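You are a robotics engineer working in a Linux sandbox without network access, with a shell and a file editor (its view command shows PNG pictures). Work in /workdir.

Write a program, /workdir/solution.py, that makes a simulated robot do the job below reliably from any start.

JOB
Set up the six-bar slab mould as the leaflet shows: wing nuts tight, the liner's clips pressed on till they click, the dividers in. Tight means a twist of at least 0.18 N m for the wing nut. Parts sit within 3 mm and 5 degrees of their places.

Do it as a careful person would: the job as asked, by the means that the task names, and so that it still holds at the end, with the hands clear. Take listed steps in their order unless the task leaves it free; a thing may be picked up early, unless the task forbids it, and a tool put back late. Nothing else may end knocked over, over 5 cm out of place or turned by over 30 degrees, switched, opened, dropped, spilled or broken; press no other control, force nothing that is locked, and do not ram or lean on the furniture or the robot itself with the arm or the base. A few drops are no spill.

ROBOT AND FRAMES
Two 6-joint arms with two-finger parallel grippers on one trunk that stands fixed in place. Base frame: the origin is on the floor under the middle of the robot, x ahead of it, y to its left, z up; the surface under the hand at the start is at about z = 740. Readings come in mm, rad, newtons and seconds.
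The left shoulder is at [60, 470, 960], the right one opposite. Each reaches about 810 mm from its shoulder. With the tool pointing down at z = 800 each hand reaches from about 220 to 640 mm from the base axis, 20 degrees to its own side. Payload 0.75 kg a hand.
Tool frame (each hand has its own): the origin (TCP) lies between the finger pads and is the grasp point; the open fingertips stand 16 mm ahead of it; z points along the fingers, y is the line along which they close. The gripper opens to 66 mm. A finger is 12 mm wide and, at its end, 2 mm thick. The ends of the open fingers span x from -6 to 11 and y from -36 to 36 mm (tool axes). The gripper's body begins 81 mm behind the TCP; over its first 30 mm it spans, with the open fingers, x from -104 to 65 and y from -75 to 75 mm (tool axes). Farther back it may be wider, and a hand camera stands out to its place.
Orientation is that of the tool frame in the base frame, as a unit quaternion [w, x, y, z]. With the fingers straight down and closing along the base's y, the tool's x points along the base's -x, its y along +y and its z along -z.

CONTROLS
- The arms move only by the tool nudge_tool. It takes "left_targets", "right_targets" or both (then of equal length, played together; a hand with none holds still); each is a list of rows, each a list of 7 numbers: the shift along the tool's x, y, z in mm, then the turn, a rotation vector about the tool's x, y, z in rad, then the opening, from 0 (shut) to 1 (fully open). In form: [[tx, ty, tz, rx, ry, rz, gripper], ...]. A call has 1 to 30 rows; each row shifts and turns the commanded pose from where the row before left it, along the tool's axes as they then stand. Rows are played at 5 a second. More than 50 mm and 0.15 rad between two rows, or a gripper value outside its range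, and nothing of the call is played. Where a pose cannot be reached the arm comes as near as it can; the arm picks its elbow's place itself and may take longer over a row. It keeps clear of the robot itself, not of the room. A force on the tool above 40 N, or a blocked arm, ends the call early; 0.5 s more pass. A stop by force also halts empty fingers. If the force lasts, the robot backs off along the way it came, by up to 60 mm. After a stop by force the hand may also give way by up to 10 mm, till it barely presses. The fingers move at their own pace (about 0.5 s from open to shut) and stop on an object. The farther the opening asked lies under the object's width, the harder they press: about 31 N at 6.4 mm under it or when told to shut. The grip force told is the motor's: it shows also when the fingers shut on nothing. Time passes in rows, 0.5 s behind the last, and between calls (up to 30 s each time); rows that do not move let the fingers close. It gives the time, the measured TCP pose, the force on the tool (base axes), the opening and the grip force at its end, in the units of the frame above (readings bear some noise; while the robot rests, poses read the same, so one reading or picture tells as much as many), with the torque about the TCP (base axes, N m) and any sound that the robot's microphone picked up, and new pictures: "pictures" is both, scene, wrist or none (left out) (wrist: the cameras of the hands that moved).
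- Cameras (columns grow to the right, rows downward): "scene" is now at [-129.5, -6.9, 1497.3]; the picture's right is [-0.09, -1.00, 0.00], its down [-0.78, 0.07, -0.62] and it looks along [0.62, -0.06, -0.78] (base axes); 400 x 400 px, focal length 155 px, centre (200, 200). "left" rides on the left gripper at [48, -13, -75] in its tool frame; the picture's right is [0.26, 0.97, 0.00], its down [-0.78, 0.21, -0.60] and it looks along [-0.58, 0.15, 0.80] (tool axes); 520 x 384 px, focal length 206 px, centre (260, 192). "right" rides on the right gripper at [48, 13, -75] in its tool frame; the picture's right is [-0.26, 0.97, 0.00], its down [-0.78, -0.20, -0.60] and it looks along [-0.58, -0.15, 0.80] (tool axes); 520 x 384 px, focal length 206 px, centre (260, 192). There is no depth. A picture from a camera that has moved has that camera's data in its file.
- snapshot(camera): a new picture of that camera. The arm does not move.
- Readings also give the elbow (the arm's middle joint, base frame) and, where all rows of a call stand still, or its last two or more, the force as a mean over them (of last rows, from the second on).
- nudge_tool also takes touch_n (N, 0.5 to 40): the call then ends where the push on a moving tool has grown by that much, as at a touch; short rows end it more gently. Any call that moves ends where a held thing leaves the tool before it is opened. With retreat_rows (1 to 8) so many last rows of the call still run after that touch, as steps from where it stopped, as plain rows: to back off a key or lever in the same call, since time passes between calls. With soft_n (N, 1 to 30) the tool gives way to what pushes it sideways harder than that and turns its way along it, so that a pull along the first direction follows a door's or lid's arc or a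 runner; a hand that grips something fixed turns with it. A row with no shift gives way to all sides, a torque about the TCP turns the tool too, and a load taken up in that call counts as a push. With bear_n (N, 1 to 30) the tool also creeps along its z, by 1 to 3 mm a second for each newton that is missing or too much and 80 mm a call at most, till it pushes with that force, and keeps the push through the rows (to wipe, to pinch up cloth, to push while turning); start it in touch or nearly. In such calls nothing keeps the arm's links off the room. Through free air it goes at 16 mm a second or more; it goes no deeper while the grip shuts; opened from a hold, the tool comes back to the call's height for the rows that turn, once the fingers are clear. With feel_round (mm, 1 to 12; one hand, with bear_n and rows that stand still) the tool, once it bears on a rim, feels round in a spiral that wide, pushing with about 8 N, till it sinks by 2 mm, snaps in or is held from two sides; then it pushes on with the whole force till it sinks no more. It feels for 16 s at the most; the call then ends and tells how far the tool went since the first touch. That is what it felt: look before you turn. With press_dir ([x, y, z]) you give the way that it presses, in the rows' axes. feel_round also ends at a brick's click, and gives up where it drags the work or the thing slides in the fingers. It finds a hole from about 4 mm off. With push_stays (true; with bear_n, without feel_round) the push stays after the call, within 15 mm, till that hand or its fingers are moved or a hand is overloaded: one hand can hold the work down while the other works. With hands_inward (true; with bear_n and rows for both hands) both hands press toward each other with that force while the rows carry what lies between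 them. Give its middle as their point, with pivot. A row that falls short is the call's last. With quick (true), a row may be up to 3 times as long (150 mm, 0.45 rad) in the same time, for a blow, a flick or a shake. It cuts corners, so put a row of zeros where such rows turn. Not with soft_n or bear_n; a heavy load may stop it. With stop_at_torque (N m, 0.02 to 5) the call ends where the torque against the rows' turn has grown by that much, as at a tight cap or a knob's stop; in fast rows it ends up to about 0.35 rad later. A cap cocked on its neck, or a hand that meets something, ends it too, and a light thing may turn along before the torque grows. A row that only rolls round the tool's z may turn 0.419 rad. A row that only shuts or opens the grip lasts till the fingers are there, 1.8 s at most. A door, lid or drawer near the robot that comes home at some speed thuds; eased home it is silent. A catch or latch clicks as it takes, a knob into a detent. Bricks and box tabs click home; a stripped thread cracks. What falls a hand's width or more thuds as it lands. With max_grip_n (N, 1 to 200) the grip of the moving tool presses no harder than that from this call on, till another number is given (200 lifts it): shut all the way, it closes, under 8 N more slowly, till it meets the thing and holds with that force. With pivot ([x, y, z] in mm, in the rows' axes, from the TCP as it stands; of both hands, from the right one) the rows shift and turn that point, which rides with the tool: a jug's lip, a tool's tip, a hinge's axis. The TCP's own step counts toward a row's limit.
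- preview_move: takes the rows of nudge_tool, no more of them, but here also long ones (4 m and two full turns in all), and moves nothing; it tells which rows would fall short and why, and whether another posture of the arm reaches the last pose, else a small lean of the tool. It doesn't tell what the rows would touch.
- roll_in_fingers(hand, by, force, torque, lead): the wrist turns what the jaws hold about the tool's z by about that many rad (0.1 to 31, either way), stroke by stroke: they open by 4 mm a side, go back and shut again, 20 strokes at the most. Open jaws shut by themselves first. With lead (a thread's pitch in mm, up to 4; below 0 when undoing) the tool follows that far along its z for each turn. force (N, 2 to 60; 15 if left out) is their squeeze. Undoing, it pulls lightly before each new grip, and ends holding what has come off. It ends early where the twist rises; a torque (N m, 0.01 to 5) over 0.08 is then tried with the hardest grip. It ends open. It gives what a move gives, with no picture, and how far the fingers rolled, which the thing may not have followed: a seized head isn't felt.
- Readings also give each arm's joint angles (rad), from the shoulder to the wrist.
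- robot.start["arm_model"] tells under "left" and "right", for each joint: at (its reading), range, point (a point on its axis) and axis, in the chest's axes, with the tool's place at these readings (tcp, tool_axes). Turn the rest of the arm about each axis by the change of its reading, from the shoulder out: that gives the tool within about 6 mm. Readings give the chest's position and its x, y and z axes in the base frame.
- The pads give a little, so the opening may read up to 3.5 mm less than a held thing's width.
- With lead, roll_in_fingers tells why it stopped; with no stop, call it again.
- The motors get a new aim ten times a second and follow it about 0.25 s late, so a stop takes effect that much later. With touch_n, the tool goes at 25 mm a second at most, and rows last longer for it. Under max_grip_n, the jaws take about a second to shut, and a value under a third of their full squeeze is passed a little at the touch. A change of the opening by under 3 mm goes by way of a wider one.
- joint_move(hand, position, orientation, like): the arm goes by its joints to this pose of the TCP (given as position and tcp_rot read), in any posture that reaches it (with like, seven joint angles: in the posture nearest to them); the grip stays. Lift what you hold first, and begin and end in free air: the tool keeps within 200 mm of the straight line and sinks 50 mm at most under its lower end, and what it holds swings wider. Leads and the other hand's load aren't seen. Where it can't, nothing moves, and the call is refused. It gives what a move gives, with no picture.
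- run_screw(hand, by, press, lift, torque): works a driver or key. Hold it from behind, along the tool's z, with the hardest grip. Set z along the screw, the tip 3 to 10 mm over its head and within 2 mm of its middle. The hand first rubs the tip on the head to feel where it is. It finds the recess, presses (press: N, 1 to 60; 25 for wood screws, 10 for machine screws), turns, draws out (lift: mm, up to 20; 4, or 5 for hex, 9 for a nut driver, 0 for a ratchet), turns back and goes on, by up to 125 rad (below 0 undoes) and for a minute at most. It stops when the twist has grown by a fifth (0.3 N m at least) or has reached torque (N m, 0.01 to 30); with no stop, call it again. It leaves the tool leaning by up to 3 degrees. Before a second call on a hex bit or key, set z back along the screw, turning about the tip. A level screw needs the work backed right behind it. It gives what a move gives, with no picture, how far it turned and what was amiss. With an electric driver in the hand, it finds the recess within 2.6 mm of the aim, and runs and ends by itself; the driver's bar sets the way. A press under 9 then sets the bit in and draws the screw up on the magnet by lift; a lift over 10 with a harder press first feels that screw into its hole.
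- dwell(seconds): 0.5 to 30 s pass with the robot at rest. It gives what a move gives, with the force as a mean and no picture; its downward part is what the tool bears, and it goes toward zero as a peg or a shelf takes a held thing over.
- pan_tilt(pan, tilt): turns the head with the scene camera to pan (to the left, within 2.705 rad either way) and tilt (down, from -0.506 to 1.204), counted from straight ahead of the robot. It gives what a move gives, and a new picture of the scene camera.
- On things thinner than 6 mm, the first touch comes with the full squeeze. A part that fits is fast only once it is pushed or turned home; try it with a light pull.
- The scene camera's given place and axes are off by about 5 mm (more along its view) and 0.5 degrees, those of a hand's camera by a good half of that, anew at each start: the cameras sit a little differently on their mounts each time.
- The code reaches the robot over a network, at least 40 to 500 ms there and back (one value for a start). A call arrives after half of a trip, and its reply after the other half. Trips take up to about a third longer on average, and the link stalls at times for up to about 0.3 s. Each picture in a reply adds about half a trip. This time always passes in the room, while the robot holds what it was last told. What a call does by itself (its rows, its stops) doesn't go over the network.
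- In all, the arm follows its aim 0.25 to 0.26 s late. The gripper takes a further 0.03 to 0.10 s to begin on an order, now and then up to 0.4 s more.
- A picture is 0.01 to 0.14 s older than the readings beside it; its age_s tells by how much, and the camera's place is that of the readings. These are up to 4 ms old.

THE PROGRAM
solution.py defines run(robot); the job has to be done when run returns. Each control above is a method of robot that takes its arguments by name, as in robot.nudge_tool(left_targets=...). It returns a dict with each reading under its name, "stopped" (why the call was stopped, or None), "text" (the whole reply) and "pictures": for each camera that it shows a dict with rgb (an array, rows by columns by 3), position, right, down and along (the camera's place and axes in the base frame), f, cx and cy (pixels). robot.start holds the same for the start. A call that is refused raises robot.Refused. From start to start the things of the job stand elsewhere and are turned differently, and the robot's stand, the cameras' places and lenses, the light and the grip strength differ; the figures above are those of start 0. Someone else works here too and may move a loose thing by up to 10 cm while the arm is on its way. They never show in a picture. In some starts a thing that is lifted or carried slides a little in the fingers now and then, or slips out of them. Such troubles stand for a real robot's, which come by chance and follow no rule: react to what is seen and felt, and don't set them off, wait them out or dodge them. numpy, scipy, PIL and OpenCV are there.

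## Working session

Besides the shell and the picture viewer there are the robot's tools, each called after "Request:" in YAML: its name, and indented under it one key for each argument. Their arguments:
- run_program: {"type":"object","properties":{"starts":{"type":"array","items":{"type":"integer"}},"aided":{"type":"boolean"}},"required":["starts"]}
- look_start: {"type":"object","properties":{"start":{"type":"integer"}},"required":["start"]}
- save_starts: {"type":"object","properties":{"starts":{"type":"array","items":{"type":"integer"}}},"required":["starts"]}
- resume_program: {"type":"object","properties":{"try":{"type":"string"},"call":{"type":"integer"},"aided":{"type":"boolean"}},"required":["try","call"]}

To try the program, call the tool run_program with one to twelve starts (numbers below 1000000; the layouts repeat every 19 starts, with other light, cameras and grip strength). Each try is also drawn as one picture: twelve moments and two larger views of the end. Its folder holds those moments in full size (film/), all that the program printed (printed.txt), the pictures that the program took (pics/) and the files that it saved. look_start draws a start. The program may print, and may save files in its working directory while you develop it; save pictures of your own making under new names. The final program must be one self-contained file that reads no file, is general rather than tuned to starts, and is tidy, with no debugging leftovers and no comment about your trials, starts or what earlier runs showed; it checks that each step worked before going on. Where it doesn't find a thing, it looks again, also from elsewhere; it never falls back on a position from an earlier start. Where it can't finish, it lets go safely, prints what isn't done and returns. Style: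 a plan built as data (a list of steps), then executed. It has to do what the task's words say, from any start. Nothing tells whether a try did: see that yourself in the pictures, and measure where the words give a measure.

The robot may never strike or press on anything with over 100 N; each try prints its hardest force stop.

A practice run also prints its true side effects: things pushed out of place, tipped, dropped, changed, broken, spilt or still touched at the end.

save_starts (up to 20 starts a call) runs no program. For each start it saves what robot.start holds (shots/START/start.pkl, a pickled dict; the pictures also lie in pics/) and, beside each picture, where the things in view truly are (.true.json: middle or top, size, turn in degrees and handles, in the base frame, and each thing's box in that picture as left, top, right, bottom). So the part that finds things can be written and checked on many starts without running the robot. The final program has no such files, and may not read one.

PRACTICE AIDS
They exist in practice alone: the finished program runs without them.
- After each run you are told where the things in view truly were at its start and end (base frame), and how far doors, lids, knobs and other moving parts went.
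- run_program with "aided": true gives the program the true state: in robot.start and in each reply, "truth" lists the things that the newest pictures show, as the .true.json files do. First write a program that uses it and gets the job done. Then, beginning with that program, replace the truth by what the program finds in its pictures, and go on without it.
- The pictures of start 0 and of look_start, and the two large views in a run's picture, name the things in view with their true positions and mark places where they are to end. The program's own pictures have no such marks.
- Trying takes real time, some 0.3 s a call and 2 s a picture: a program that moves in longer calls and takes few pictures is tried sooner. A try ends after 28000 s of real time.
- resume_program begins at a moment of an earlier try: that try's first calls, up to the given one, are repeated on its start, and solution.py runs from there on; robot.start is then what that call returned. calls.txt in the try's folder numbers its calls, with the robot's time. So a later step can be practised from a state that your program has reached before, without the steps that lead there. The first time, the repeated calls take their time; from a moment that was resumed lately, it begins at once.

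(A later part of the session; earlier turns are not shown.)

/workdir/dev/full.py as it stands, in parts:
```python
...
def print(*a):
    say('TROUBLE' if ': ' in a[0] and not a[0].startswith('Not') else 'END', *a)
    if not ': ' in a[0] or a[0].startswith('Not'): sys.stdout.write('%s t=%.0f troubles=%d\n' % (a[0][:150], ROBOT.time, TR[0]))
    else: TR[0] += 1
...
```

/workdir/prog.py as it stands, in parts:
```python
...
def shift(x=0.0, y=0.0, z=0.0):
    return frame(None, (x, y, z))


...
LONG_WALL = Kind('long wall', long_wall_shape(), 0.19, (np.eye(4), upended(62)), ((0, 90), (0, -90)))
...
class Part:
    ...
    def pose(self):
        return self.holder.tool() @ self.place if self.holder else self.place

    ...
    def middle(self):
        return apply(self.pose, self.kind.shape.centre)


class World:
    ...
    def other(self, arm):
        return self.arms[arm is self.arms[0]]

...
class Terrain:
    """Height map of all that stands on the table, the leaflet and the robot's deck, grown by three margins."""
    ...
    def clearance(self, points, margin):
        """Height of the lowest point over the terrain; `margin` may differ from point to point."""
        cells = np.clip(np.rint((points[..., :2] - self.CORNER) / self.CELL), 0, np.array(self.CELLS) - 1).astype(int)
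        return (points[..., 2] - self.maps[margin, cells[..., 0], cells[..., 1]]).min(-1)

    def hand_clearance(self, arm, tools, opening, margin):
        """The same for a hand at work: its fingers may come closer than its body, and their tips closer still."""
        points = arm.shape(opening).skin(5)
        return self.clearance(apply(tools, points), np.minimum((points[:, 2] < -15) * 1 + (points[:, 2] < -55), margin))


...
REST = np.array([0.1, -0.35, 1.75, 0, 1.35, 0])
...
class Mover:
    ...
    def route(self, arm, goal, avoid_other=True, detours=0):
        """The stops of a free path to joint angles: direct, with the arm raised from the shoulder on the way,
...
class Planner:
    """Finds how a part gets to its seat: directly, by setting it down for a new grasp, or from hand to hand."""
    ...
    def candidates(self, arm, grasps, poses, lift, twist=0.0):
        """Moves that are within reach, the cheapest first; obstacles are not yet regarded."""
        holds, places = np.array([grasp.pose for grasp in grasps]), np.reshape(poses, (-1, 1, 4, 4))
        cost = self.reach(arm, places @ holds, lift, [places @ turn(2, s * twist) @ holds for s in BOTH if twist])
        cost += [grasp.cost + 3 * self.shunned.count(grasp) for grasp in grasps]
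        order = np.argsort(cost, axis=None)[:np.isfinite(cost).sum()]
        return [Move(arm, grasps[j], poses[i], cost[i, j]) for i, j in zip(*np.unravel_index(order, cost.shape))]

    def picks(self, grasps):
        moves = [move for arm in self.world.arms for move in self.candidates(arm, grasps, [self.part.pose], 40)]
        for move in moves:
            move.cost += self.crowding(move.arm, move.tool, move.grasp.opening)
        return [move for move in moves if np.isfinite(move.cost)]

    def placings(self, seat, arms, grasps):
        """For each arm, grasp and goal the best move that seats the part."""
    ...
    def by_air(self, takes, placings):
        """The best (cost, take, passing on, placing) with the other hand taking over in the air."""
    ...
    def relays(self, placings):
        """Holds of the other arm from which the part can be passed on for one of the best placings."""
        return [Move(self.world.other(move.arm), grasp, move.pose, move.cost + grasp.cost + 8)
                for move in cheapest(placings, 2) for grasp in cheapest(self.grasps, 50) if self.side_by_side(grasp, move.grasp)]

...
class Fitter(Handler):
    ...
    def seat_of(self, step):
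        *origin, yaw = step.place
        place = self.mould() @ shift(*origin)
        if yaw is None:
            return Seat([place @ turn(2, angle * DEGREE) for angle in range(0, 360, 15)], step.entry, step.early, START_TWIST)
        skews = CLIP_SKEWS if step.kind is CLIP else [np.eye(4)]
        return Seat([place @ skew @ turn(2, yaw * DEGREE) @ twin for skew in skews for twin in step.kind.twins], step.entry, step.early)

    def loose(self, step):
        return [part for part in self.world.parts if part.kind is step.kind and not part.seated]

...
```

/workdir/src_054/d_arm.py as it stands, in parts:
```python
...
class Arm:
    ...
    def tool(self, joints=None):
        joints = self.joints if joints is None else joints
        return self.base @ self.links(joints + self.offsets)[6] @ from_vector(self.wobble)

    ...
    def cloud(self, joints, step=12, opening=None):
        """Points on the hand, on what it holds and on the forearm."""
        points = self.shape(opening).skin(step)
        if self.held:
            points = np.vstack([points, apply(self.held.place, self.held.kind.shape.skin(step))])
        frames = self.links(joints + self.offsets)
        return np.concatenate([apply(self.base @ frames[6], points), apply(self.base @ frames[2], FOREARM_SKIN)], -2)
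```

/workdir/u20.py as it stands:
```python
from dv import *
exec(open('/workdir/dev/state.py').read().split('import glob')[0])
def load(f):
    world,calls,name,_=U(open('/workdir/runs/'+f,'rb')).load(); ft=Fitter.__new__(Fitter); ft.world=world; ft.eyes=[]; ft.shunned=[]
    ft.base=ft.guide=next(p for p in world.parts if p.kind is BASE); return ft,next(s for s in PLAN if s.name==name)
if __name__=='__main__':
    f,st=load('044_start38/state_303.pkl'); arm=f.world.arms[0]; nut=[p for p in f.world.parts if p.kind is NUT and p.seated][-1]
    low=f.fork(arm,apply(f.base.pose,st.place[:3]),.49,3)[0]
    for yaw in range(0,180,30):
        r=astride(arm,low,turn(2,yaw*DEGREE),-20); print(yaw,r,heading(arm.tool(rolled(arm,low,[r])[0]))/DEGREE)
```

View /workdir/v/m.png

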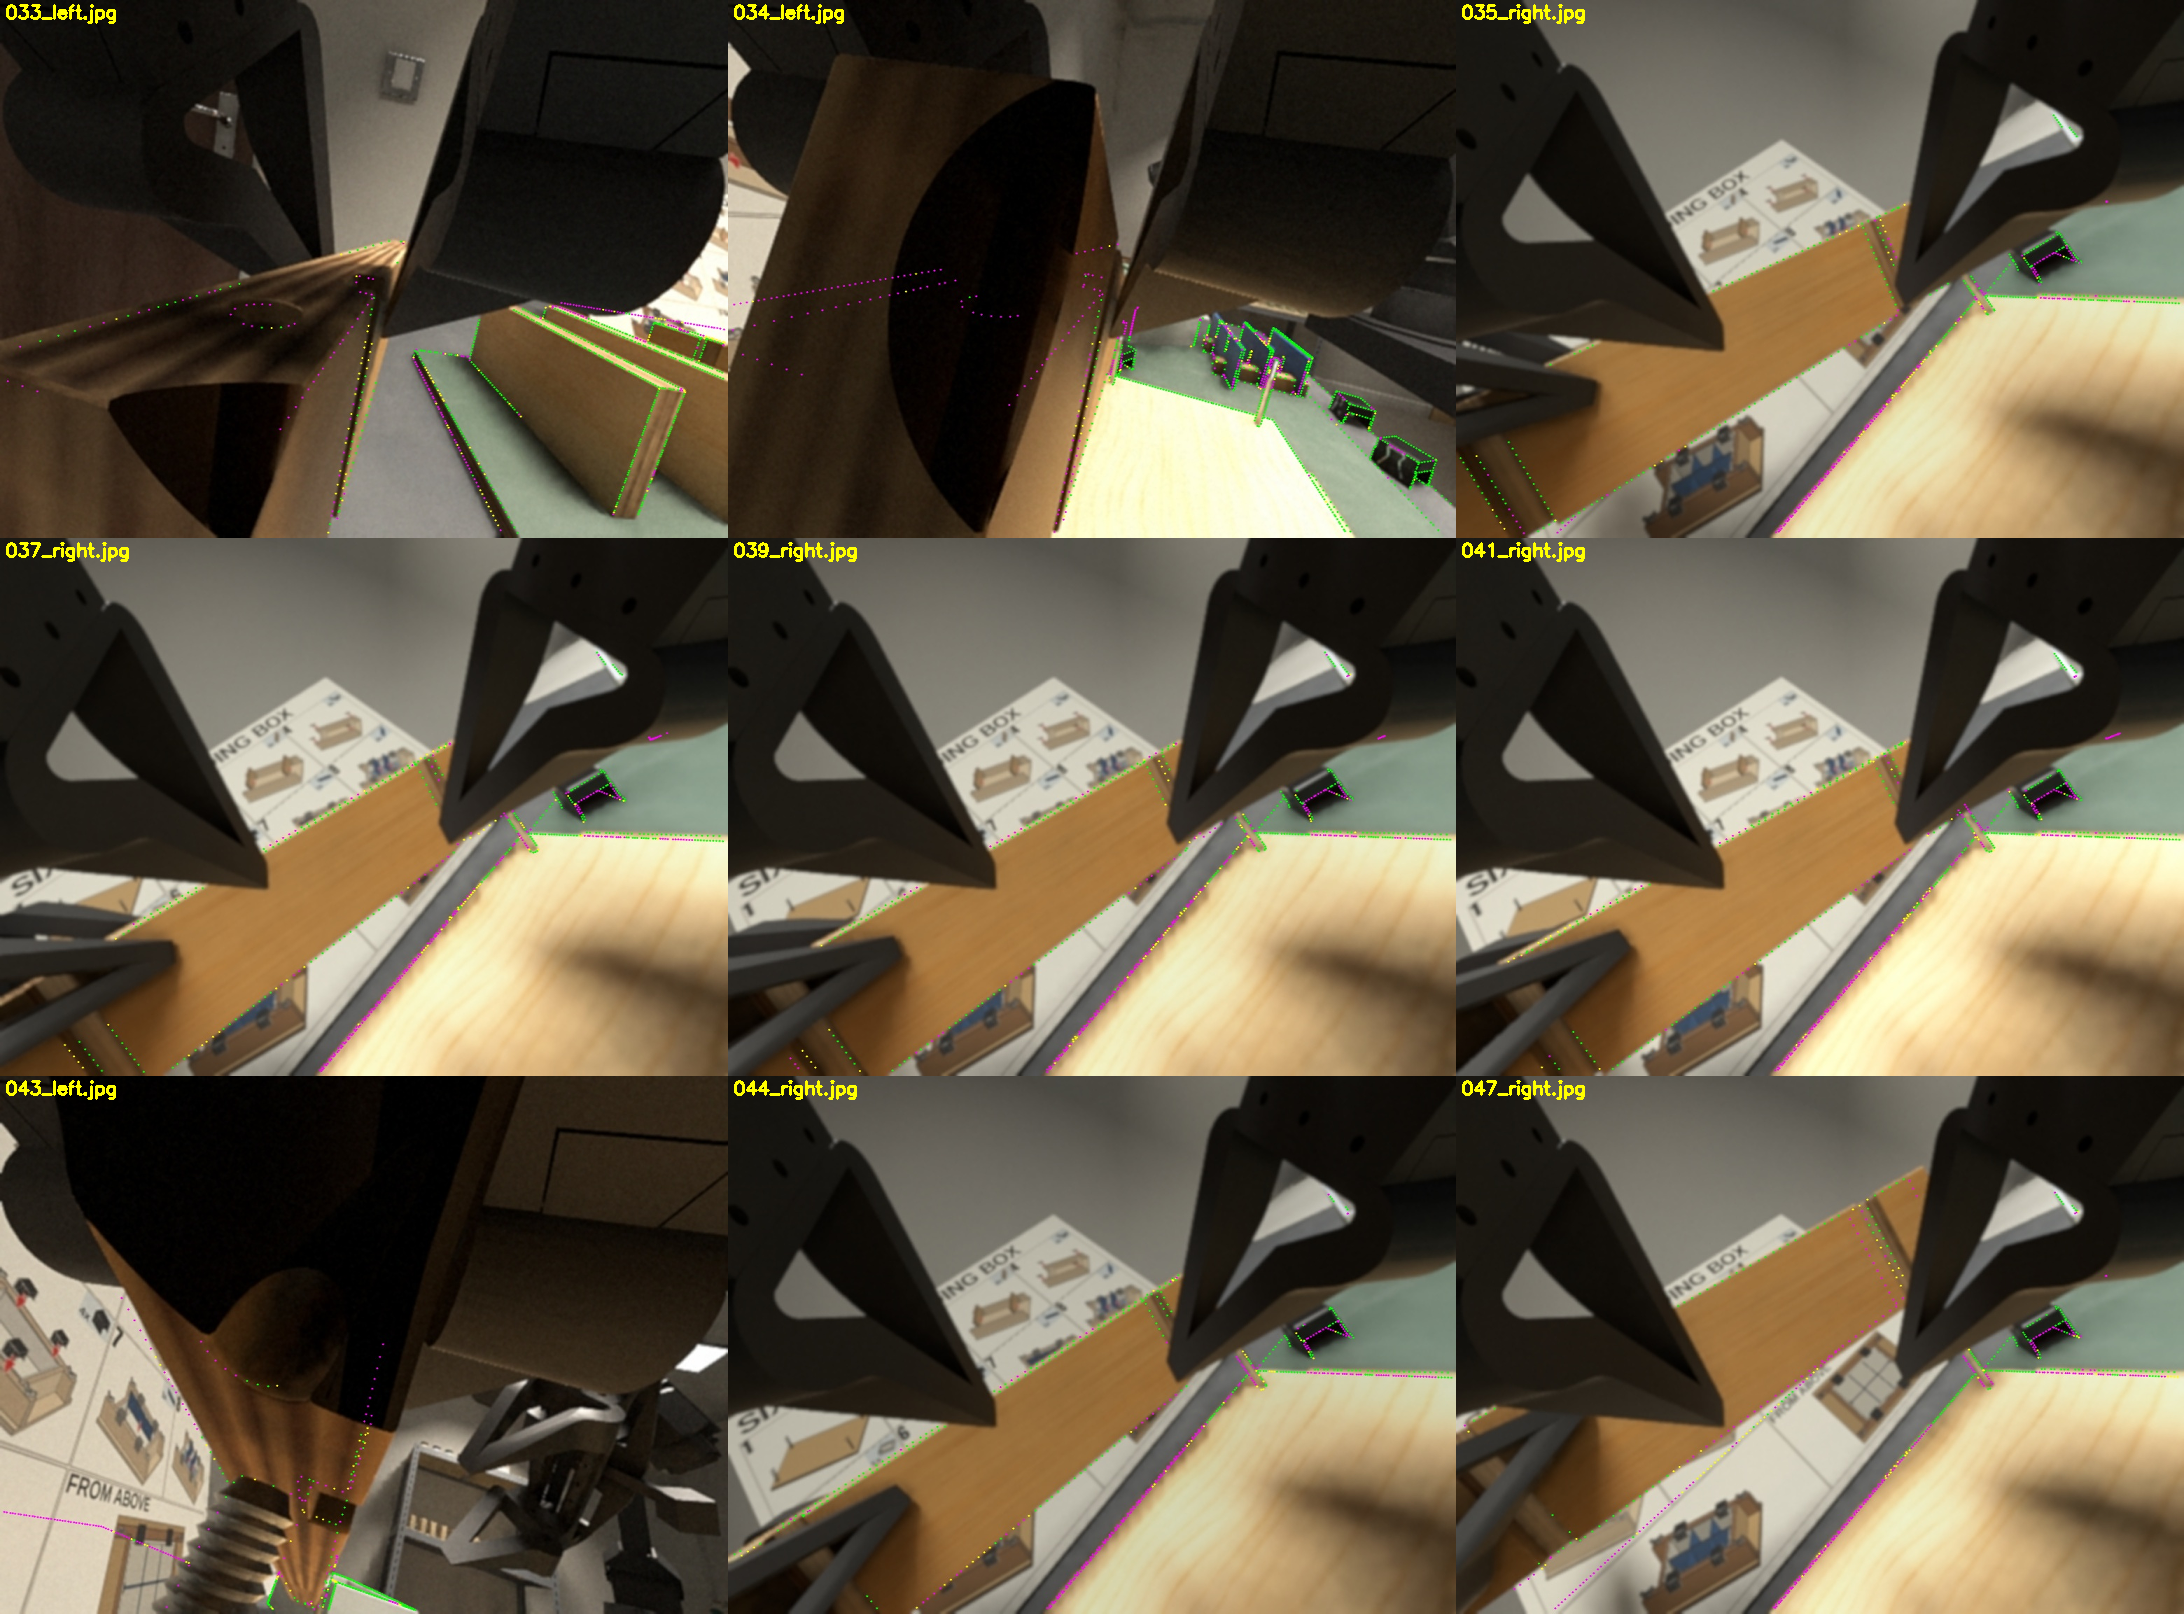

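```bash
cd /workdir && export OMP_NUM_THREADS=1 && sed -n 60,130p src/d_arm.py && cat > u35.py <<'E'
from u20 import *
import sys
for st in ('055_start154/state_062.pkl','055_start157/state_076.pkl'):
    f,step=load(st); w=f.world; T=Terrain(w)
    print(st)
    for a in w.arms:
        o=w.other(a); c=a.cloud(a.joints,8)
        print(a.name,a.joints.round(2),a.tool()[:3,3].round(),a.tool()[:3,2].round(2),a.held and a.held.kind.name,'open',a.opening,'terr',[round(float(T.clearance(c,m))) for m in range(3)],'other',round(cKDTree(o.cloud(o.joints)).query(c)[0].min()),'route',bool(f.route(a,REST)),bool(f.route(a,REST,avoid_other=False)))
    for p in w.parts:
        if p.kind is LONG_WALL: print(p.middle.round(),p.pose[:3,:3].round(2).tolist(),p.seated)
E
python3 u35.py; for s in 157 175 186; do echo "== $s"; grep -A14 "DROP" runs/055_start$s/log.txt | grep -v "align\|depth\|watcher\|left at\|down \[" | cut -c1-170; done
```

```text
        self.joints = joints + jacobian.T @ np.linalg.solve(jacobian @ jacobian.T + 300 ** 2 * np.eye(3), miss)
        self.opening = reply[self.name + '_grip_width']
        self.twist = reply[self.name + '_ft_torque'][2]

    def tool(self, joints=None):
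        joints = self.joints if joints is None else joints
        return self.base @ self.links(joints + self.offsets)[6] @ from_vector(self.wobble)

    def camera(self):
        return self.tool() @ self.mount

    def solve(self, poses, near=None):
        """Joint angles for tool poses, and how awkward they are: infinitely so out of reach."""
        poses = inverse(self.base) @ poses @ inverse(from_vector(self.wobble))
        wrist = poses[..., :3, 3] - HAND_LENGTH * poses[..., :3, 2]
        distance, bend = norm(wrist), np.arctan2(60, 300)
        yaw = np.arctan2(wrist[..., 1], wrist[..., 0])
        shoulder = np.arctan2(norm(wrist[..., :2]), wrist[..., 2]) - bend - np.arccos(
            np.clip((UPPER_ARM ** 2 + distance ** 2 - FOREARM ** 2) / (2 * UPPER_ARM * distance), -1, 1))
        elbow = bend + np.arccos(np.clip((distance ** 2 - UPPER_ARM ** 2 - FOREARM ** 2) / (2 * UPPER_ARM * FOREARM), -1, 1))
        rest = inverse(turn(2, yaw) @ turn(1, shoulder + elbow)) @ poses
        choices = np.stack([np.stack([
            -self.side * yaw, shoulder, elbow, -self.side * np.arctan2(s * rest[..., 1, 2], s * rest[..., 0, 2]),
            s * np.arccos(np.clip(rest[..., 2, 2], -1, 1)),
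            -self.side * np.arctan2(s * rest[..., 2, 1], -s * rest[..., 2, 0])], -1) for s in BOTH]) - self.offsets
        room = np.minimum(choices - JOINT_RANGE[:, 0], JOINT_RANGE[:, 1] - choices).min(-1)
        cost = (np.maximum(distance - 570, 0) / 20) ** 2 + 3 * np.exp(-(choices[..., 4] / 0.25) ** 2)
        cost = cost + 0.15 * choices[..., 3] ** 2 + 1.5 * (choices[..., 4] < 0) + np.exp(-np.maximum(room, 0) / 0.1)
        cost = np.where((room > 0) & (distance < 603), cost, np.inf)
        flipped = np.argmin(cost if near is None else norm((choices - near)[..., :5]), axis=0) == 1
        return np.where(flipped[..., None], choices[1], choices[0]), np.where(flipped, cost[1], cost[0])

    def weight(self, joints, push=0.0):
        """Torque about each joint, in N m, of gravity and of pushing down with so many newtons."""
        frames = self.links(joints)
        point = apply(self.held.place, self.held.kind.shape.centre) if self.held else (0, 0, 16)
        masses = [(1, 0.8, (42, 0, 210)), (2, 0.75, (0, 0, 195)), (6, 0.9, (-8, 0, -110)),
                  (6, (self.held.kind.mass if self.held else 0.0) - push / 9.81, point)]
        origins, axes = self.axes(frames)
        return sum((np.cross(apply(frames[link], centre) - origins, -9.81e-3 * mass * Z) * axes).sum(1)
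                   * (np.arange(6) <= link) for link, mass, centre in masses)

    def command(self, joints, before, push=0.0):
        """The command that brings the soft joints from `before` to `joints`."""
        weight = self.weight(joints, push)
        way = np.clip((joints - before) * LEVER / 0.3, -1, 1)
        return joints - SAG * weight + way * (FRICTION + FRICTION_BY_LOAD * np.abs(weight))

    def trim(self, joints):
        """The commanded pose drifts from call to call. Learns how far, after a move to `joints` through free air."""
        change = 0.4 * (self.joints - joints)
        self.aim, self.drift = self.aim + change, self.drift + change
        if norm(change * LEVER) > 6 or norm(self.drift * LEVER) > 14:
            self.aim = None

    def shape(self, opening=None):
        return hand_shape(round(self.opening if opening is None else opening), self.side)

    def fills_jaws(self, place):
        """Whether the held part, at this pose in the tool, is as wide between the pads as the fingers stand apart."""
        points = apply(place, self.held.kind.shape.skin(2))
        between = points[(np.abs(points[:, 0]) < 7) & (points[:, 2] < 16), 1]
        return len(between) > 0 and np.ptp(between) > self.opening - 2

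    def cloud(self, joints, step=12, opening=None):
        """Points on the hand, on what it holds and on the forearm."""
        points = self.shape(opening).skin(step)
        if self.held:
            points = np.vstack([points, apply(self.held.place, self.held.kind.shape.skin(step))])
        frames = self.links(joints + self.offsets)
        return np.concatenate([apply(self.base @ frames[6], points), apply(self.base @ frames[2], FOREARM_SKIN)], -2)
055_start154/state_062.pkl
left [ 0.4   0.96  1.36  1.76  1.75 -1.72] [-41.  78. 182.] [-0.4  -0.88  0.26] None open 37.7 terr [30, 27, 18] other 12 route False True
right [ 1.29  0.73  1.24 -1.07  1.35  0.43] [-117.  -23.  183.] [ 0.85 -0.18 -0.49] long wall open 61.8 terr [129, 126, 119] other 6 route False True
[-109.  -25.  178.] [[0.5, -0.74, 0.45], [0.87, 0.43, -0.26], [-0.0, 0.52, 0.86]] False
[ -1. 195.  30.] [[1.0, 0.0, 0.01], [-0.0, 1.0, -0.01], [-0.01, 0.01, 1.0]] False
055_start157/state_076.pkl
left [ 0.32  0.57  1.94  1.48  0.84 -0.58] [-22. 172.  80.] [ 0.14 -0.83 -0.55] None open 66.0 terr [38, 35, 23] other 628 route True True
right [ 0.09 -0.36  1.76  0.    1.35 -0.  ] [-102. -459.  381.] [ 0.4   0.04 -0.92] None open 66.0 terr [365, 362, 355] other 628 route True True
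[114.  -2.  45.] [[-0.0, -1.0, 0.0], [-1.0, 0.0, -0.0], [0.0, -0.0, -1.0]] True
[30.  9. 60.] [[0.88, 0.33, 0.34], [-0.36, -0.0, 0.93], [0.31, -0.95, 0.11]] False
== 157
DROP long wall [  9.9   73.36 200.82]
TROUBLE put on the near long wall: the long wall slipped out of the fingers
  [76 264s] found long wall 55.0 [29.9 8.5 59.8] 83.5
STEP put on the near long wall [76 264s cpu 130 mem 412]
TROUBLE put on the near long wall: the left arm finds no free way
STEP put on the near long wall [76 264s cpu 133 mem 412]
TROUBLE put on the near long wall: the left arm finds no free way
STEP put on the near long wall [76 264s cpu 137 mem 412]
TROUBLE put on the near long wall: the left arm finds no free way
STEP put on the near long wall [76 264s cpu 141 mem 412]
GIVEN UP put on the near long wall
== 175
DROP wing nut [ 15.46 124.75  98.64]
TROUBLE start the near left wing nut: the wing nut slipped out of the fingers
  [187 377s] found wing nut 79.3 [ 15.5 124.1 23.3] 2.1
STEP start the near left wing nut [187 377s cpu 98 mem 414]
  [189 395s] inspect (88.56035913719009, array([ 96., 423.,   9.]), np.float64(176.0), np.float64(1.0)) (array([ 96., 423.,   9.]), -5.0, 0)
  [193 405s] took wing nut [1. 1.] left w 12.6 11.9 True lean 1.1 [ 1.3 0.1 -0.3]
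  [194 406s] approach left early 0.0 lean 1.0 cost 0.0
  [197 414s] set [ 0.6 -1.6 10.7]
  [200 423s] pull [ 1.3 -0.4 8.4] [ 0.4 -0.6 12.6]
  [204 433s] set [0.5 0.4 9.3]
  [206 437s] pull [ 0.5 -0. 8.6] [ 0.3 -0.3 10.9]
STEP put in the liner [210 441s cpu 106 mem 414]
--
DROP clip [ 38.78  20.   109.45]
TROUBLE press on the far right clip: the clip slipped out of the fingers
  [243 531s] found clip 71.5 [39.3 20.2 32.8] 3.1
STEP press on the far right clip [243 531s cpu 153 mem 414]
  [247 560s] took clip [ 19. -19.] right w 31.5 27.8 True lean 25.5 [ 0.4 -0.3 0.3]
  [248 562s] approach right early 0.0 lean 17.6 cost 1.0
   !! 254 nudge_tool heard: snap
  [254 573s] press 9 -0.4 [[-0. -0.4 0.5] [-0.1 -0.4 0.4]] True (array([111., -62.,  75.]), 91.0, 2)
STEP put in the long divider [258 577s cpu 159 mem 414]
  [262 587s] took long divider [ 0. -0.] right w 3 1.7 True lean 15.0 [ 1.2 0.3 -1. ]
  [263 588s] approach right early 0.0 lean 15.2 cost 0.1
DROP long divider [  28.54 -188.95  149.43]
TROUBLE put in the long divider: the long divider slipped out of the fingers
  [269 601s] found long divider 76.9 [ 61.8 -173. 5.9] 80.8
STEP put in the long divider [269 601s cpu 172 mem 414]
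TROUBLE put in the long divider: no long divider can be brought to its place
STEP put in the long divider [291 679s cpu 179 mem 414]
TROUBLE put in the long divider: no long divider can be brought to its place
STEP put in the long divider [313 746s cpu 188 mem 414]
TROUBLE put in the long divider: no long divider can be brought to its place
STEP put in the long divider [335 815s cpu 196 mem 414]
GIVEN UP put in the long divider
== 186
DROP end wall [ 75.68 213.79 115.09]
TROUBLE put in the left end wall: the end wall slipped out of the fingers
  [114 266s] found end wall 93.7 [ 76.2 213.3 30.5] 0.2
STEP put in the left end wall [114 266s cpu 68 mem 414]
  [118 281s] took end wall [0. 0.] left w 12 11.5 True lean 0.9 [-2.1 -1.3 -1.8]
  [119 282s] approach left early 0.0 lean 1.0 cost 0.0
STEP put in the liner [138 309s cpu 72 mem 414]
  [140 316s] jump right liner 73.7 197 88.4 183 [ 0.08 -0.55 0.62 -0. 0. -0. ]
--
DROP clip [142.26  21.39 152.77]
   !! 166 nudge_tool heard: thud
TROUBLE press on the far right clip: the clip slipped out of the fingers
  [170 390s] found clip 78.4 [187. -18.5 6.2] 179.0
STEP press on the far right clip [170 390s cpu 111 mem 414]
  [172 414s] inspect (43.03555958904121, array([ 118., -199.,    7.]), np.float64(51.0), np.float64(8.0)) (array([  64., -220.,   14.]), -21.0, 0)
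TROUBLE press on the far right clip: the clip is not where it was
  [175 427s] found clip 84.8 [ 92.9 -300.8 14.3] 2.5
STEP press on the far right clip [175 427s cpu 120 mem 414]
  [177 438s] inspect (75.27576083176143, array([  93., -301.,   13.]), np.float64(-54.0), np.float64(2.0)) (array([  92., -300.,   14.]), 126.0, 0)
  [181 450s] took clip [ 2. -0.] right w 28 27.7 True lean 45.1 [-0.7 0.5 -1.5]
  [182 451s] approach right early 0.0 lean 44.0 cost 0.8
   !! 188 nudge_tool heard: snap
--
DROP long divider [ 38.54 -38.36 172.34]
TROUBLE put in the long divider: the long divider slipped out of the fingers
  [204 506s] found long divider 58.4 [ 44.3 -23.4 52.5] 95.6
STEP put in the long divider [204 506s cpu 155 mem 414]
TROUBLE put in the long divider: no long divider can be brought to its place
STEP put in the long divider [225 592s cpu 163 mem 414]
TROUBLE put in the long divider: no long divider can be brought to its place
STEP put in the long divider [247 666s cpu 172 mem 414]
TROUBLE put in the long divider: no long divider can be brought to its place
STEP put in the long divider [269 737s cpu 180 mem 414]
GIVEN UP put in the long divider
```

```bash
cd /workdir && for d in runs/0[3-5]*; do grep -q DROP $d/log.txt 2>/dev/null && [ "$(grep -c 'slipped out' $d/log.txt)" = "$(grep -c DROP $d/log.txt)" ] && continue; grep -H -B3 -A2 "TROUBLE.*slipped out" $d/log.txt 2>/dev/null | grep -v "STEP\|^--" | sed 's/runs.//;s/.log.txt//' | cut -c1-135; done | grep -v "align\|depth\|left at" | tail -70
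```

```text
040_start10-  [96 281s] found wing nut 64.5 [-93.1 296.6 11.6] 47.9
040_start10-  [99 299s] found wing nut 93.5 [-129. 105.5 8.8] 1.1
041_start20-  [85 192s] took end wall [ 1. -0.] left w 12 11.8 True lean 15.1 [-0.4 -1.1 -0.2]
041_start20-  [96 217s] took end wall [ 0. -0.] right w 12 11.8 True lean 14.7 [-0.2 -0.8 1.3]
041_start20:TROUBLE put in the right end wall: the end wall slipped out of the fingers
041_start20-  [100 226s] found end wall 87.9 [-99.8 28.5 30.4] 0.3
041_start20-GIVEN UP tighten the far right wing nut
041_start20-  [570 1139s] took liner [ 0. -0.] right w 4 3.7 True lean 14.9 [ 0.1 -0.3 1.1]
041_start20:TROUBLE put in the liner: the liner slipped out of the fingers
041_start20-  [574 1147s] found liner 89.7 [ 126.5 -365.2 30.6] 0.2
042_start22-  [214 594s] inspect (94.91069067330365, array([-135.,  125.,    8.]), np.float64(22.0), np.float64(0.0)) (array([-135.,  1
042_start22-  [219 608s] took wing nut [1. 1.] right w 12.6 11.8 True lean 31.4 [-0. -1.3 0.3]
042_start22-   !! 220 nudge_tool stopped in row 4 (right hand): the held thing left the tool; the commanded pose is now the measured on
042_start22:TROUBLE start the near right wing nut: the wing nut slipped out of the fingers
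042_start22-  [227 631s] found wing nut 78.8 [-39. 219.6 6.2] 99.6
044_start43-  [92 208s] took end wall [0. 0.] left w 12 11.8 True lean 0.4 [-2.5 1.1 -1.9]
044_start43-  [104 237s] took end wall [0. 0.] right w 12 11.8 True lean 15.0 [-0.6 1.6 1.6]
044_start43:TROUBLE put in the right end wall: the end wall slipped out of the fingers
044_start43-  [108 247s] found end wall 95.8 [-128. -10.2 30.7] 0.1
044_start43-  [348 792s] inspect (88.56171189309312, array([ 62., 511.,   0.]), np.float64(-2.0), np.float64(1.0)) (array([ 62., 510., 
044_start43-  [352 800s] took wing nut [ 2. -1.] left w 12.6 10.9 True lean 2.0 [-2.1 -0. -1.8]
044_start43:TROUBLE start the far right wing nut: the wing nut slipped out of the fingers
044_start43-  [356 810s] found wing nut 89.7 [ 65. 512. -0.6] 1.6
050_start41-  [112 288s] took end wall [ 0. -0.] left w 12 11.5 True lean 15.2 [ 0.4 1. -0.3]
050_start41:TROUBLE put in the right end wall: the end wall slipped out of the fingers
050_start41-  [116 297s] found end wall 81.5 [ 64.5 370.1 30.3] 179.7
050_start48-  [97 226s] took end wall [0. 0.] left w 12 11.7 True lean 0.4 [ 0.3 -0.3 0.8]
050_start48:TROUBLE put in the right end wall: the end wall slipped out of the fingers
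050_start48-  [101 235s] found end wall 76.3 [ 69.9 371.4 30.1] 0.4
050_start48-      play 803 left 3 e [ 5. 41. -0. -4.  5.  3.] w 33.5
050_start48-   !! 808 nudge_tool stopped in row 4 (left hand): the held thing left the tool; the commanded pose is now the measured one
050_start48-      play 808 left 17 e [ 321.  136. -561. -401. -545. 2456.] w 0.0 [ 0.16  0.77  1.4   0.34  1.53 -2.63]
050_start48:TROUBLE start the far left wing nut: the wing nut slipped out of the fingers
050_start48-  [812 1659s] found wing nut 80.3 [160.1 323.9 -0.5] 39.5
052_start58-  [142 289s] approach right early 0.0 lean 15.1 cost 0.1
052_start58-   !! 143 nudge_tool stopped in row 8 (right hand): the held thing left the tool; the commanded pose is now the measured on
052_start58-      play 143 right 11 e [  92.  -38.   71.  174.  -68. -701.] w 0.0 [ 0.64  0.85  0.77 -0.15  1.31  0.66]
052_start58:TROUBLE put in the right end wall: the end wall slipped out of the fingers
052_start58-  [147 300s] found end wall 87.2 [-85.2 31.7 30.9] 0.7
055_start162-  [79 199s] took long wall [0. 0.] left w 18 17.6 True lean 30.1 [ 0.3 -1.8 -0.1]
055_start162:TROUBLE put on the near long wall: the long wall slipped out of the fingers
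055_start162-  [83 210s] found long wall 89.0 [ -3.4 253.3 30.9] 0.2
055_start162-  [167 358s] inspect (88.30792507530273, array([-53., 383.,   9.]), np.float64(85.0), np.float64(0.0)) (array([-53., 383.,
055_start162-  [171 369s] took wing nut [ 0. -0.] left w 12.6 11.8 True lean 0.6 [ 0.3 -0.4 -1.2]
055_start162-DROP wing nut [-62.41 121.82  98.51]
055_start162:TROUBLE start the far right wing nut: the wing nut slipped out of the fingers
055_start162-  [178 384s] found wing nut 88.4 [-75.7 105.9 6.1] 118.6
055_start162-  [266 575s] took short divider [0. 0.] right w 3 1.9 True lean 14.9 [ 0.2 0.2 -0.4]
055_start162-DROP short divider [-163.53 -251.96   89.29]
055_start162-   !! 269 nudge_tool heard: thud, thud
055_start162:TROUBLE put in the left short divider: the short divider slipped out of the fingers
055_start162-  [273 590s] found short divider 86.9 [ -80. -300. 30.2] 0.0
055_start186-  [53 146s] took long wall [ 0. -0.] left w 18 17.4 True lean 0.2 [-0.5 -0.7 -0. ]
055_start186:TROUBLE put on the near long wall: the long wall slipped out of the fingers
055_start186-  [57 156s] found long wall 95.6 [ -2. 251.2 30.8] 0.1
055_start186-  [107 252s] took end wall [0. 0.] left w 12 11.5 True lean 0.4 [-0.5 0.4 -0. ]
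055_start186-  [108 253s] approach left early 0.0 lean 0.6 cost 0.0
055_start186-DROP end wall [ 75.68 213.79 115.09]
055_start186:TROUBLE put in the left end wall: the end wall slipped out of the fingers
055_start186-  [114 266s] found end wall 93.7 [ 76.2 213.3 30.5] 0.2
055_start186-  [164 375s] approach left early 0.0 lean 43.5 cost 0.4
055_start186-DROP clip [142.26  21.39 152.77]
055_start186-   !! 166 nudge_tool heard: thud
055_start186:TROUBLE press on the far right clip: the clip slipped out of the fingers
055_start186-  [170 390s] found clip 78.4 [187. -18.5 6.2] 179.0
055_start186-  [196 484s] took long divider [ 0. -0.] right w 3 1.7 True lean 30.3 [-0.6 0.7 -0.4]
055_start186-  [197 485s] approach right early 0.0 lean 30.3 cost 1.6
055_start186-DROP long divider [ 38.54 -38.36 172.34]
055_start186:TROUBLE put in the long divider: the long divider slipped out of the fingers
055_start186-  [204 506s] found long divider 58.4 [ 44.3 -23.4 52.5] 95.6
```

```bash
cd /workdir && export OMP_NUM_THREADS=1 && cat > u36.py <<'E'
from u20 import *
for st in ('055_start175/state_291.pkl','055_start186/state_225.pkl','055_start157/state_076.pkl'):
    f,step=load(st); w=f.world; print(st)
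    p=min(f.loose(step),key=lambda p:abs(p.pose[2,2])); print(p.middle.round(),p.pose[:3,:3].round(2).tolist())
    pl=Planner(w,p); takes=pl.picks(pl.grasps); placings=pl.placings(f.seat_of(step),w.arms,pl.grasps); print(len(takes),len(placings))
    C=[m for arm in w.arms for m in pl.candidates(arm,pl.grasps,[p.pose],40)]
    R=sorted([(round(float(min(pl.terrain.hand_clearance(m.arm,np.array([m.tool@shift(z=-b) for b in (0,15,45)]),m.grasp.opening,1))),1),m.arm.name,m.grasp.width,m.grasp.pose[:3,3].round().tolist(),m.tool[:3,2].round(2).tolist(),round(m.cost,1)) for m in C],reverse=True)
    for r in R[:5]: print(r)
    if takes: print('air',pl.by_air(takes,placings), 'relay',pl.by_air(takes,pl.relays(placings)))
E
python3 u36.py | cut -c1-250; ls *.py | tr '\n' ' '
```

```text
055_start175/state_291.pkl
[  62. -173.    6.] [[1.0, 0.0, 0.0], [-0.0, 0.16, 0.99], [0.0, -0.99, 0.16]]
0 110
(-4.0, 'right', 56, [0.0, -15.0, 28.0], [0.0, 0.16, -0.99], np.float64(6.1))
(-4.0, 'right', 56, [0.0, -15.0, 28.0], [0.0, 0.16, -0.99], np.float64(6.0))
(-4.1, 'right', 56, [-55.0, -15.0, 28.0], [0.0, 0.16, -0.99], np.float64(9.7))
(-4.1, 'right', 56, [-55.0, -15.0, 28.0], [0.0, 0.16, -0.99], np.float64(9.7))
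(-5.3, 'right', 56, [-4.0, -14.0, 28.0], [0.26, 0.15, -0.95], np.float64(6.3))
055_start186/state_225.pkl
[ 44. -23.  53.] [[-0.3, -0.0, 0.96], [0.89, 0.35, 0.28], [-0.34, 0.94, -0.1]]
5 120
(11.0, 'left', 56, [4.0, 14.0, 28.0], [0.08, -0.57, -0.82], np.float64(6.4))
(10.1, 'left', 56, [0.0, 15.0, 28.0], [0.0, -0.35, -0.94], np.float64(6.1))
(7.7, 'left', 56, [0.0, 15.0, 28.0], [0.0, -0.35, -0.94], np.float64(6.1))
(4.5, 'left', 56, [-4.0, 14.0, 28.0], [-0.07, -0.11, -0.99], np.float64(9.1))
(2.6, 'left', 56, [-4.0, 14.0, 28.0], [-0.07, -0.11, -0.99], np.float64(9.1))
air (np.float64(14.646590401274254), Move(arm=<prog.Arm object at 0x7f30f50f9090>, grasp=Grasp(pose=array([[-1., -0.,  0.,  0.],
       [ 0., -0., -1., 15.],
       [ 0., -1.,  0., 28.],
       [ 0.,  0.,  0.,  1.]]), width=56, cost=6.0, firm=False, push=0.0, other=None, rough=False), pose=array([[ -0.3 ,  -0.  ,   0.96,  17.37],
       [  0.89,   0.35,   0.28, -31.07],
       [ -0.34,   0.94,  -0.1 ,  55.37],
       [  0.  ,   0.  ,   0.  ,   1.  ]]), cost=np.float64(6.051179261322688), early=0.0), Move(arm=<prog.Arm object at 0x7f3108e135c0>, grasp=Grasp(pose=array([[  0.87,  -0.  ,   0.5 , -63.  ],
       [ -0.  ,  -1.  ,  -0.  ,   0.  ],
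       [  0.5 ,   0.  ,  -0.87,  54.36],
       [  0.  ,   0.  ,   0.  ,   1.  ]]), width=3, cost=1.6625, firm=True, push=0.0, other=None, rough=False), pose=array([[  0.  ,  -1.  ,   0.  , -72.4 ],
       [  1.  ,   0.  ,   0.  , -67.74],
       [  0.  ,   0.  ,   1.  , 150.  ],
       [  0.  ,   0.  ,   0.  ,   1.  ]]), cost=0, early=0.0), Move(arm=<prog.Arm object at 0x7f3108e135c0>, grasp=Grasp(pose=array([[  0.87,  -0.  ,   0.5 , -63.  ],
       [ -0.  ,  -1.  ,  -0.  ,   0.  ],
       [  0.5 ,   0.  ,  -0.87,  54.36],
       [  0.  ,   0.  ,   0.  ,   1.  ]]), width=3, cost=1.6625, firm=True, push=0.0, other=None, rough=False), pose=array([[ 0.  , -1.  ,  0.  , 40.01],
       [ 1.  ,  0.  ,  0.  , -0.15],
       [ 0.  ,  0.  ,  1.  , 18.  ],
       [ 0.  ,  0.  ,  0.  ,  1.  ]]), cost=np.float64(1.790881035551548), early=np.float64(0.0))) relay None
055_start157/state_076.pkl
[30.  9. 60.] [[0.88, 0.33, 0.34], [-0.36, -0.0, 0.93], [0.31, -0.95, 0.11]]
26 48
(43.5, 'left', 62, [26.0, -10.0, 31.0], [0.54, -0.1, -0.83], np.float64(5.1))
(42.9, 'left', 62, [26.0, -10.0, 31.0], [0.54, -0.1, -0.83], np.float64(5.1))
(42.5, 'left', 62, [22.0, -9.0, 31.0], [0.72, -0.18, -0.67], np.float64(6.0))
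(41.7, 'left', 62, [22.0, -9.0, 31.0], [0.72, -0.18, -0.67], np.float64(6.0))
(38.9, 'left', 62, [11.0, -10.0, 31.0], [0.54, -0.1, -0.83], np.float64(4.1))
air (np.float64(11.431396278079824), Move(arm=<prog.Arm object at 0x7f310954e650>, grasp=Grasp(pose=array([[  0.97,   0.  ,   0.26, -19.14],
       [ -0.26,   0.  ,   0.97, -10.45],
       [ -0.  ,  -1.  ,   0.  ,  31.  ],
       [  0.  ,   0.  ,   0.  ,   1.  ]]), width=62, cost=3.9166666666666665, firm=True, push=0.0, other=None, rough=False), pose=array([[  0.88,   0.33,   0.34,  19.45],
       [ -0.36,  -0.  ,   0.93, -20.41],
       [  0.31,  -0.95,   0.11,  56.31],
       [  0.  ,   0.  ,   0.  ,   1.  ]]), cost=np.float64(4.045740367863958), early=0.0), Move(arm=<prog.Arm object at 0x7f30f5776e70>, grasp=Grasp(pose=array([[ 0.87, -0.  , -0.5 ,  8.  ],
       [-0.  , -1.  ,  0.  , -0.  ],
       [-0.5 ,  0.  , -0.87, 56.36],
       [ 0.  ,  0.  ,  0.  ,  1.  ]]), width=18, cost=0.5625, firm=True, push=0.0, other=None, rough=False), pose=array([[ -1.  ,  -0.  ,  -0.  , -45.22],
       [  0.  ,  -0.87,  -0.5 ,  81.2 ],
       [  0.  ,  -0.5 ,   0.87, 150.  ],
       [  0.  ,   0.  ,   0.  ,   1.  ]]), cost=0, early=0.0), Move(arm=<prog.Arm object at 0x7f30f5776e70>, grasp=Grasp(pose=array([[ 0.87, -0.  , -0.5 ,  8.  ],
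       [-0.  , -1.  ,  0.  , -0.  ],
       [-0.5 ,  0.  , -0.87, 56.36],
       [ 0.  ,  0.  ,  0.  ,  1.  ]]), width=18, cost=0.5625, firm=True, push=0.0, other=None, rough=False), pose=array([[ -0.  ,   1.  ,   0.  , -34.56],
       [ -1.  ,  -0.  ,   0.  ,  -0.26],
       [  0.  ,   0.  ,   1.  ,  14.  ],
       [  0.  ,   0.  ,   0.  ,   1.  ]]), cost=np.float64(0.6599410692697216), early=np.float64(0.0))) relay None
build.py dimfit.py dimfit2.py dims.py dv.py e1.py e2.py e3.py e30.py e31.py e32.py e4.py e5.py e6.py ed.py fb.py fb2.py fit.py geo.py kin.py mkviews.py mont.py ov.py p1.py p2.py p3.py p4.py p5.py p6.py p7.py p8.py p9.py prog.py solution.py t1.py t10.py t11.py t12.py t13.py t2.py t20.py t21.py t22.py t3.py t4.py t5.py t6.py t7.py t8.py t9.py tn.py tn2.py u1.py u10.py u11.py u12.py u13.py u14.py u15.py u16.py u2.py u20.py u21.py u22.py u23.py u24.py u3.py u30.py u31.py u32.py u33.py u34.py u35.py u36.py u4.py u5.py u6.py u7.py u8.py u9.py vv.py w1.py w2.py w3.py w4.py w5.py x1.py x2.py x3.py x4.py x5.py y1.py y2.py z1.py z10.py z2.py z3.py z4.py z5.py z6.py z7.py z8.py z9.py 
```

```bash
cd /workdir && export OMP_NUM_THREADS=1 && sed -n 19,98p src/a_geometry.py && cat u21.py | head -40
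```

```text
class Trouble(Exception):
    """A step did not work out."""


# ---------------------------------------------------------------- poses

X, Y, Z = np.eye(3)
DEGREE = np.pi / 180


def frame(rotation=None, origin=(0, 0, 0)):
    pose = np.eye(4)
    if rotation is not None:
        pose[:3, :3] = rotation
    pose[:3, 3] = origin
    return pose


def shift(x=0.0, y=0.0, z=0.0):
    return frame(None, (x, y, z))


def turn(axis, angle):
    """Rotation about axis 0, 1 or 2; an array of angles gives an array of poses."""
    angle = np.asarray(angle, float)
    pose = np.broadcast_to(np.eye(4), angle.shape + (4, 4)).copy()
    i, j = (axis + 1) % 3, (axis + 2) % 3
    pose[..., i, i] = pose[..., j, j] = np.cos(angle)
    pose[..., j, i] = np.sin(angle)
    pose[..., i, j] = -np.sin(angle)
    return pose


def inverse(pose):
    return np.linalg.inv(pose)


def apply(pose, points):
    return np.asarray(points, float) @ np.swapaxes(pose[..., :3, :3], -1, -2) + (
        pose[:3, 3] if pose.ndim == 2 else pose[..., None, :3, 3])


def from_vector(step):
    return frame(Rotation.from_rotvec(step[3:]).as_matrix(), step[:3])


def to_vector(pose):
    return np.r_[pose[:3, 3], Rotation.from_matrix(pose[:3, :3]).as_rotvec()]


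def adjoint(pose):
    """Carries a small motion (shift, turn) from the axes of a pose to the outer ones."""
    rotation, result = pose[:3, :3], np.zeros((6, 6))
    result[:3, :3] = result[3:, 3:] = rotation
    result[:3, 3:] = np.cross(pose[:3, 3], rotation.T).T
    return result


def norm(vectors):
    return np.linalg.norm(vectors, axis=-1)


def unit(vectors):
    return vectors / (norm(vectors)[..., None] + 1e-12)


def heading(pose):
    return np.arctan2(pose[1, 0], pose[0, 0])


def spread(shift_mm, turn_degrees):
    """Covariance of a pose from standard deviations, each one number or three."""
    return np.diag(np.r_[np.ones(3) * shift_mm, np.ones(3) * turn_degrees * DEGREE] ** 2)


def settled(pose, floor):
    """The upright pose nearest to this one, standing at the floor's height."""
    return shift(pose[0, 3], pose[1, 3], floor) @ turn(2, heading(pose))
from u20 import *
f,st=load('050_start41/state_149.pkl')
for p in f.world.parts: print(p.kind.name, p.middle.round(), round(heading(p.pose)/DEGREE), round(p.pose[2,2],2), p.seated)
part=f.loose(st)[0]
pl=Planner(f.world,part)
print('picks',len(pl.picks()), 'placings', len(pl.placings(f.seat_of(st),f.world.arms,pl.grasps)))
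for arm in f.world.arms:
    c=pl.candidates(arm,pl.grasps,[part.pose],40); print(arm.name,len(c),[(round(m.cost,1),pl.crowding(arm,m.tool,m.grasp.opening)) for m in c[:5]], arm.joints)
```

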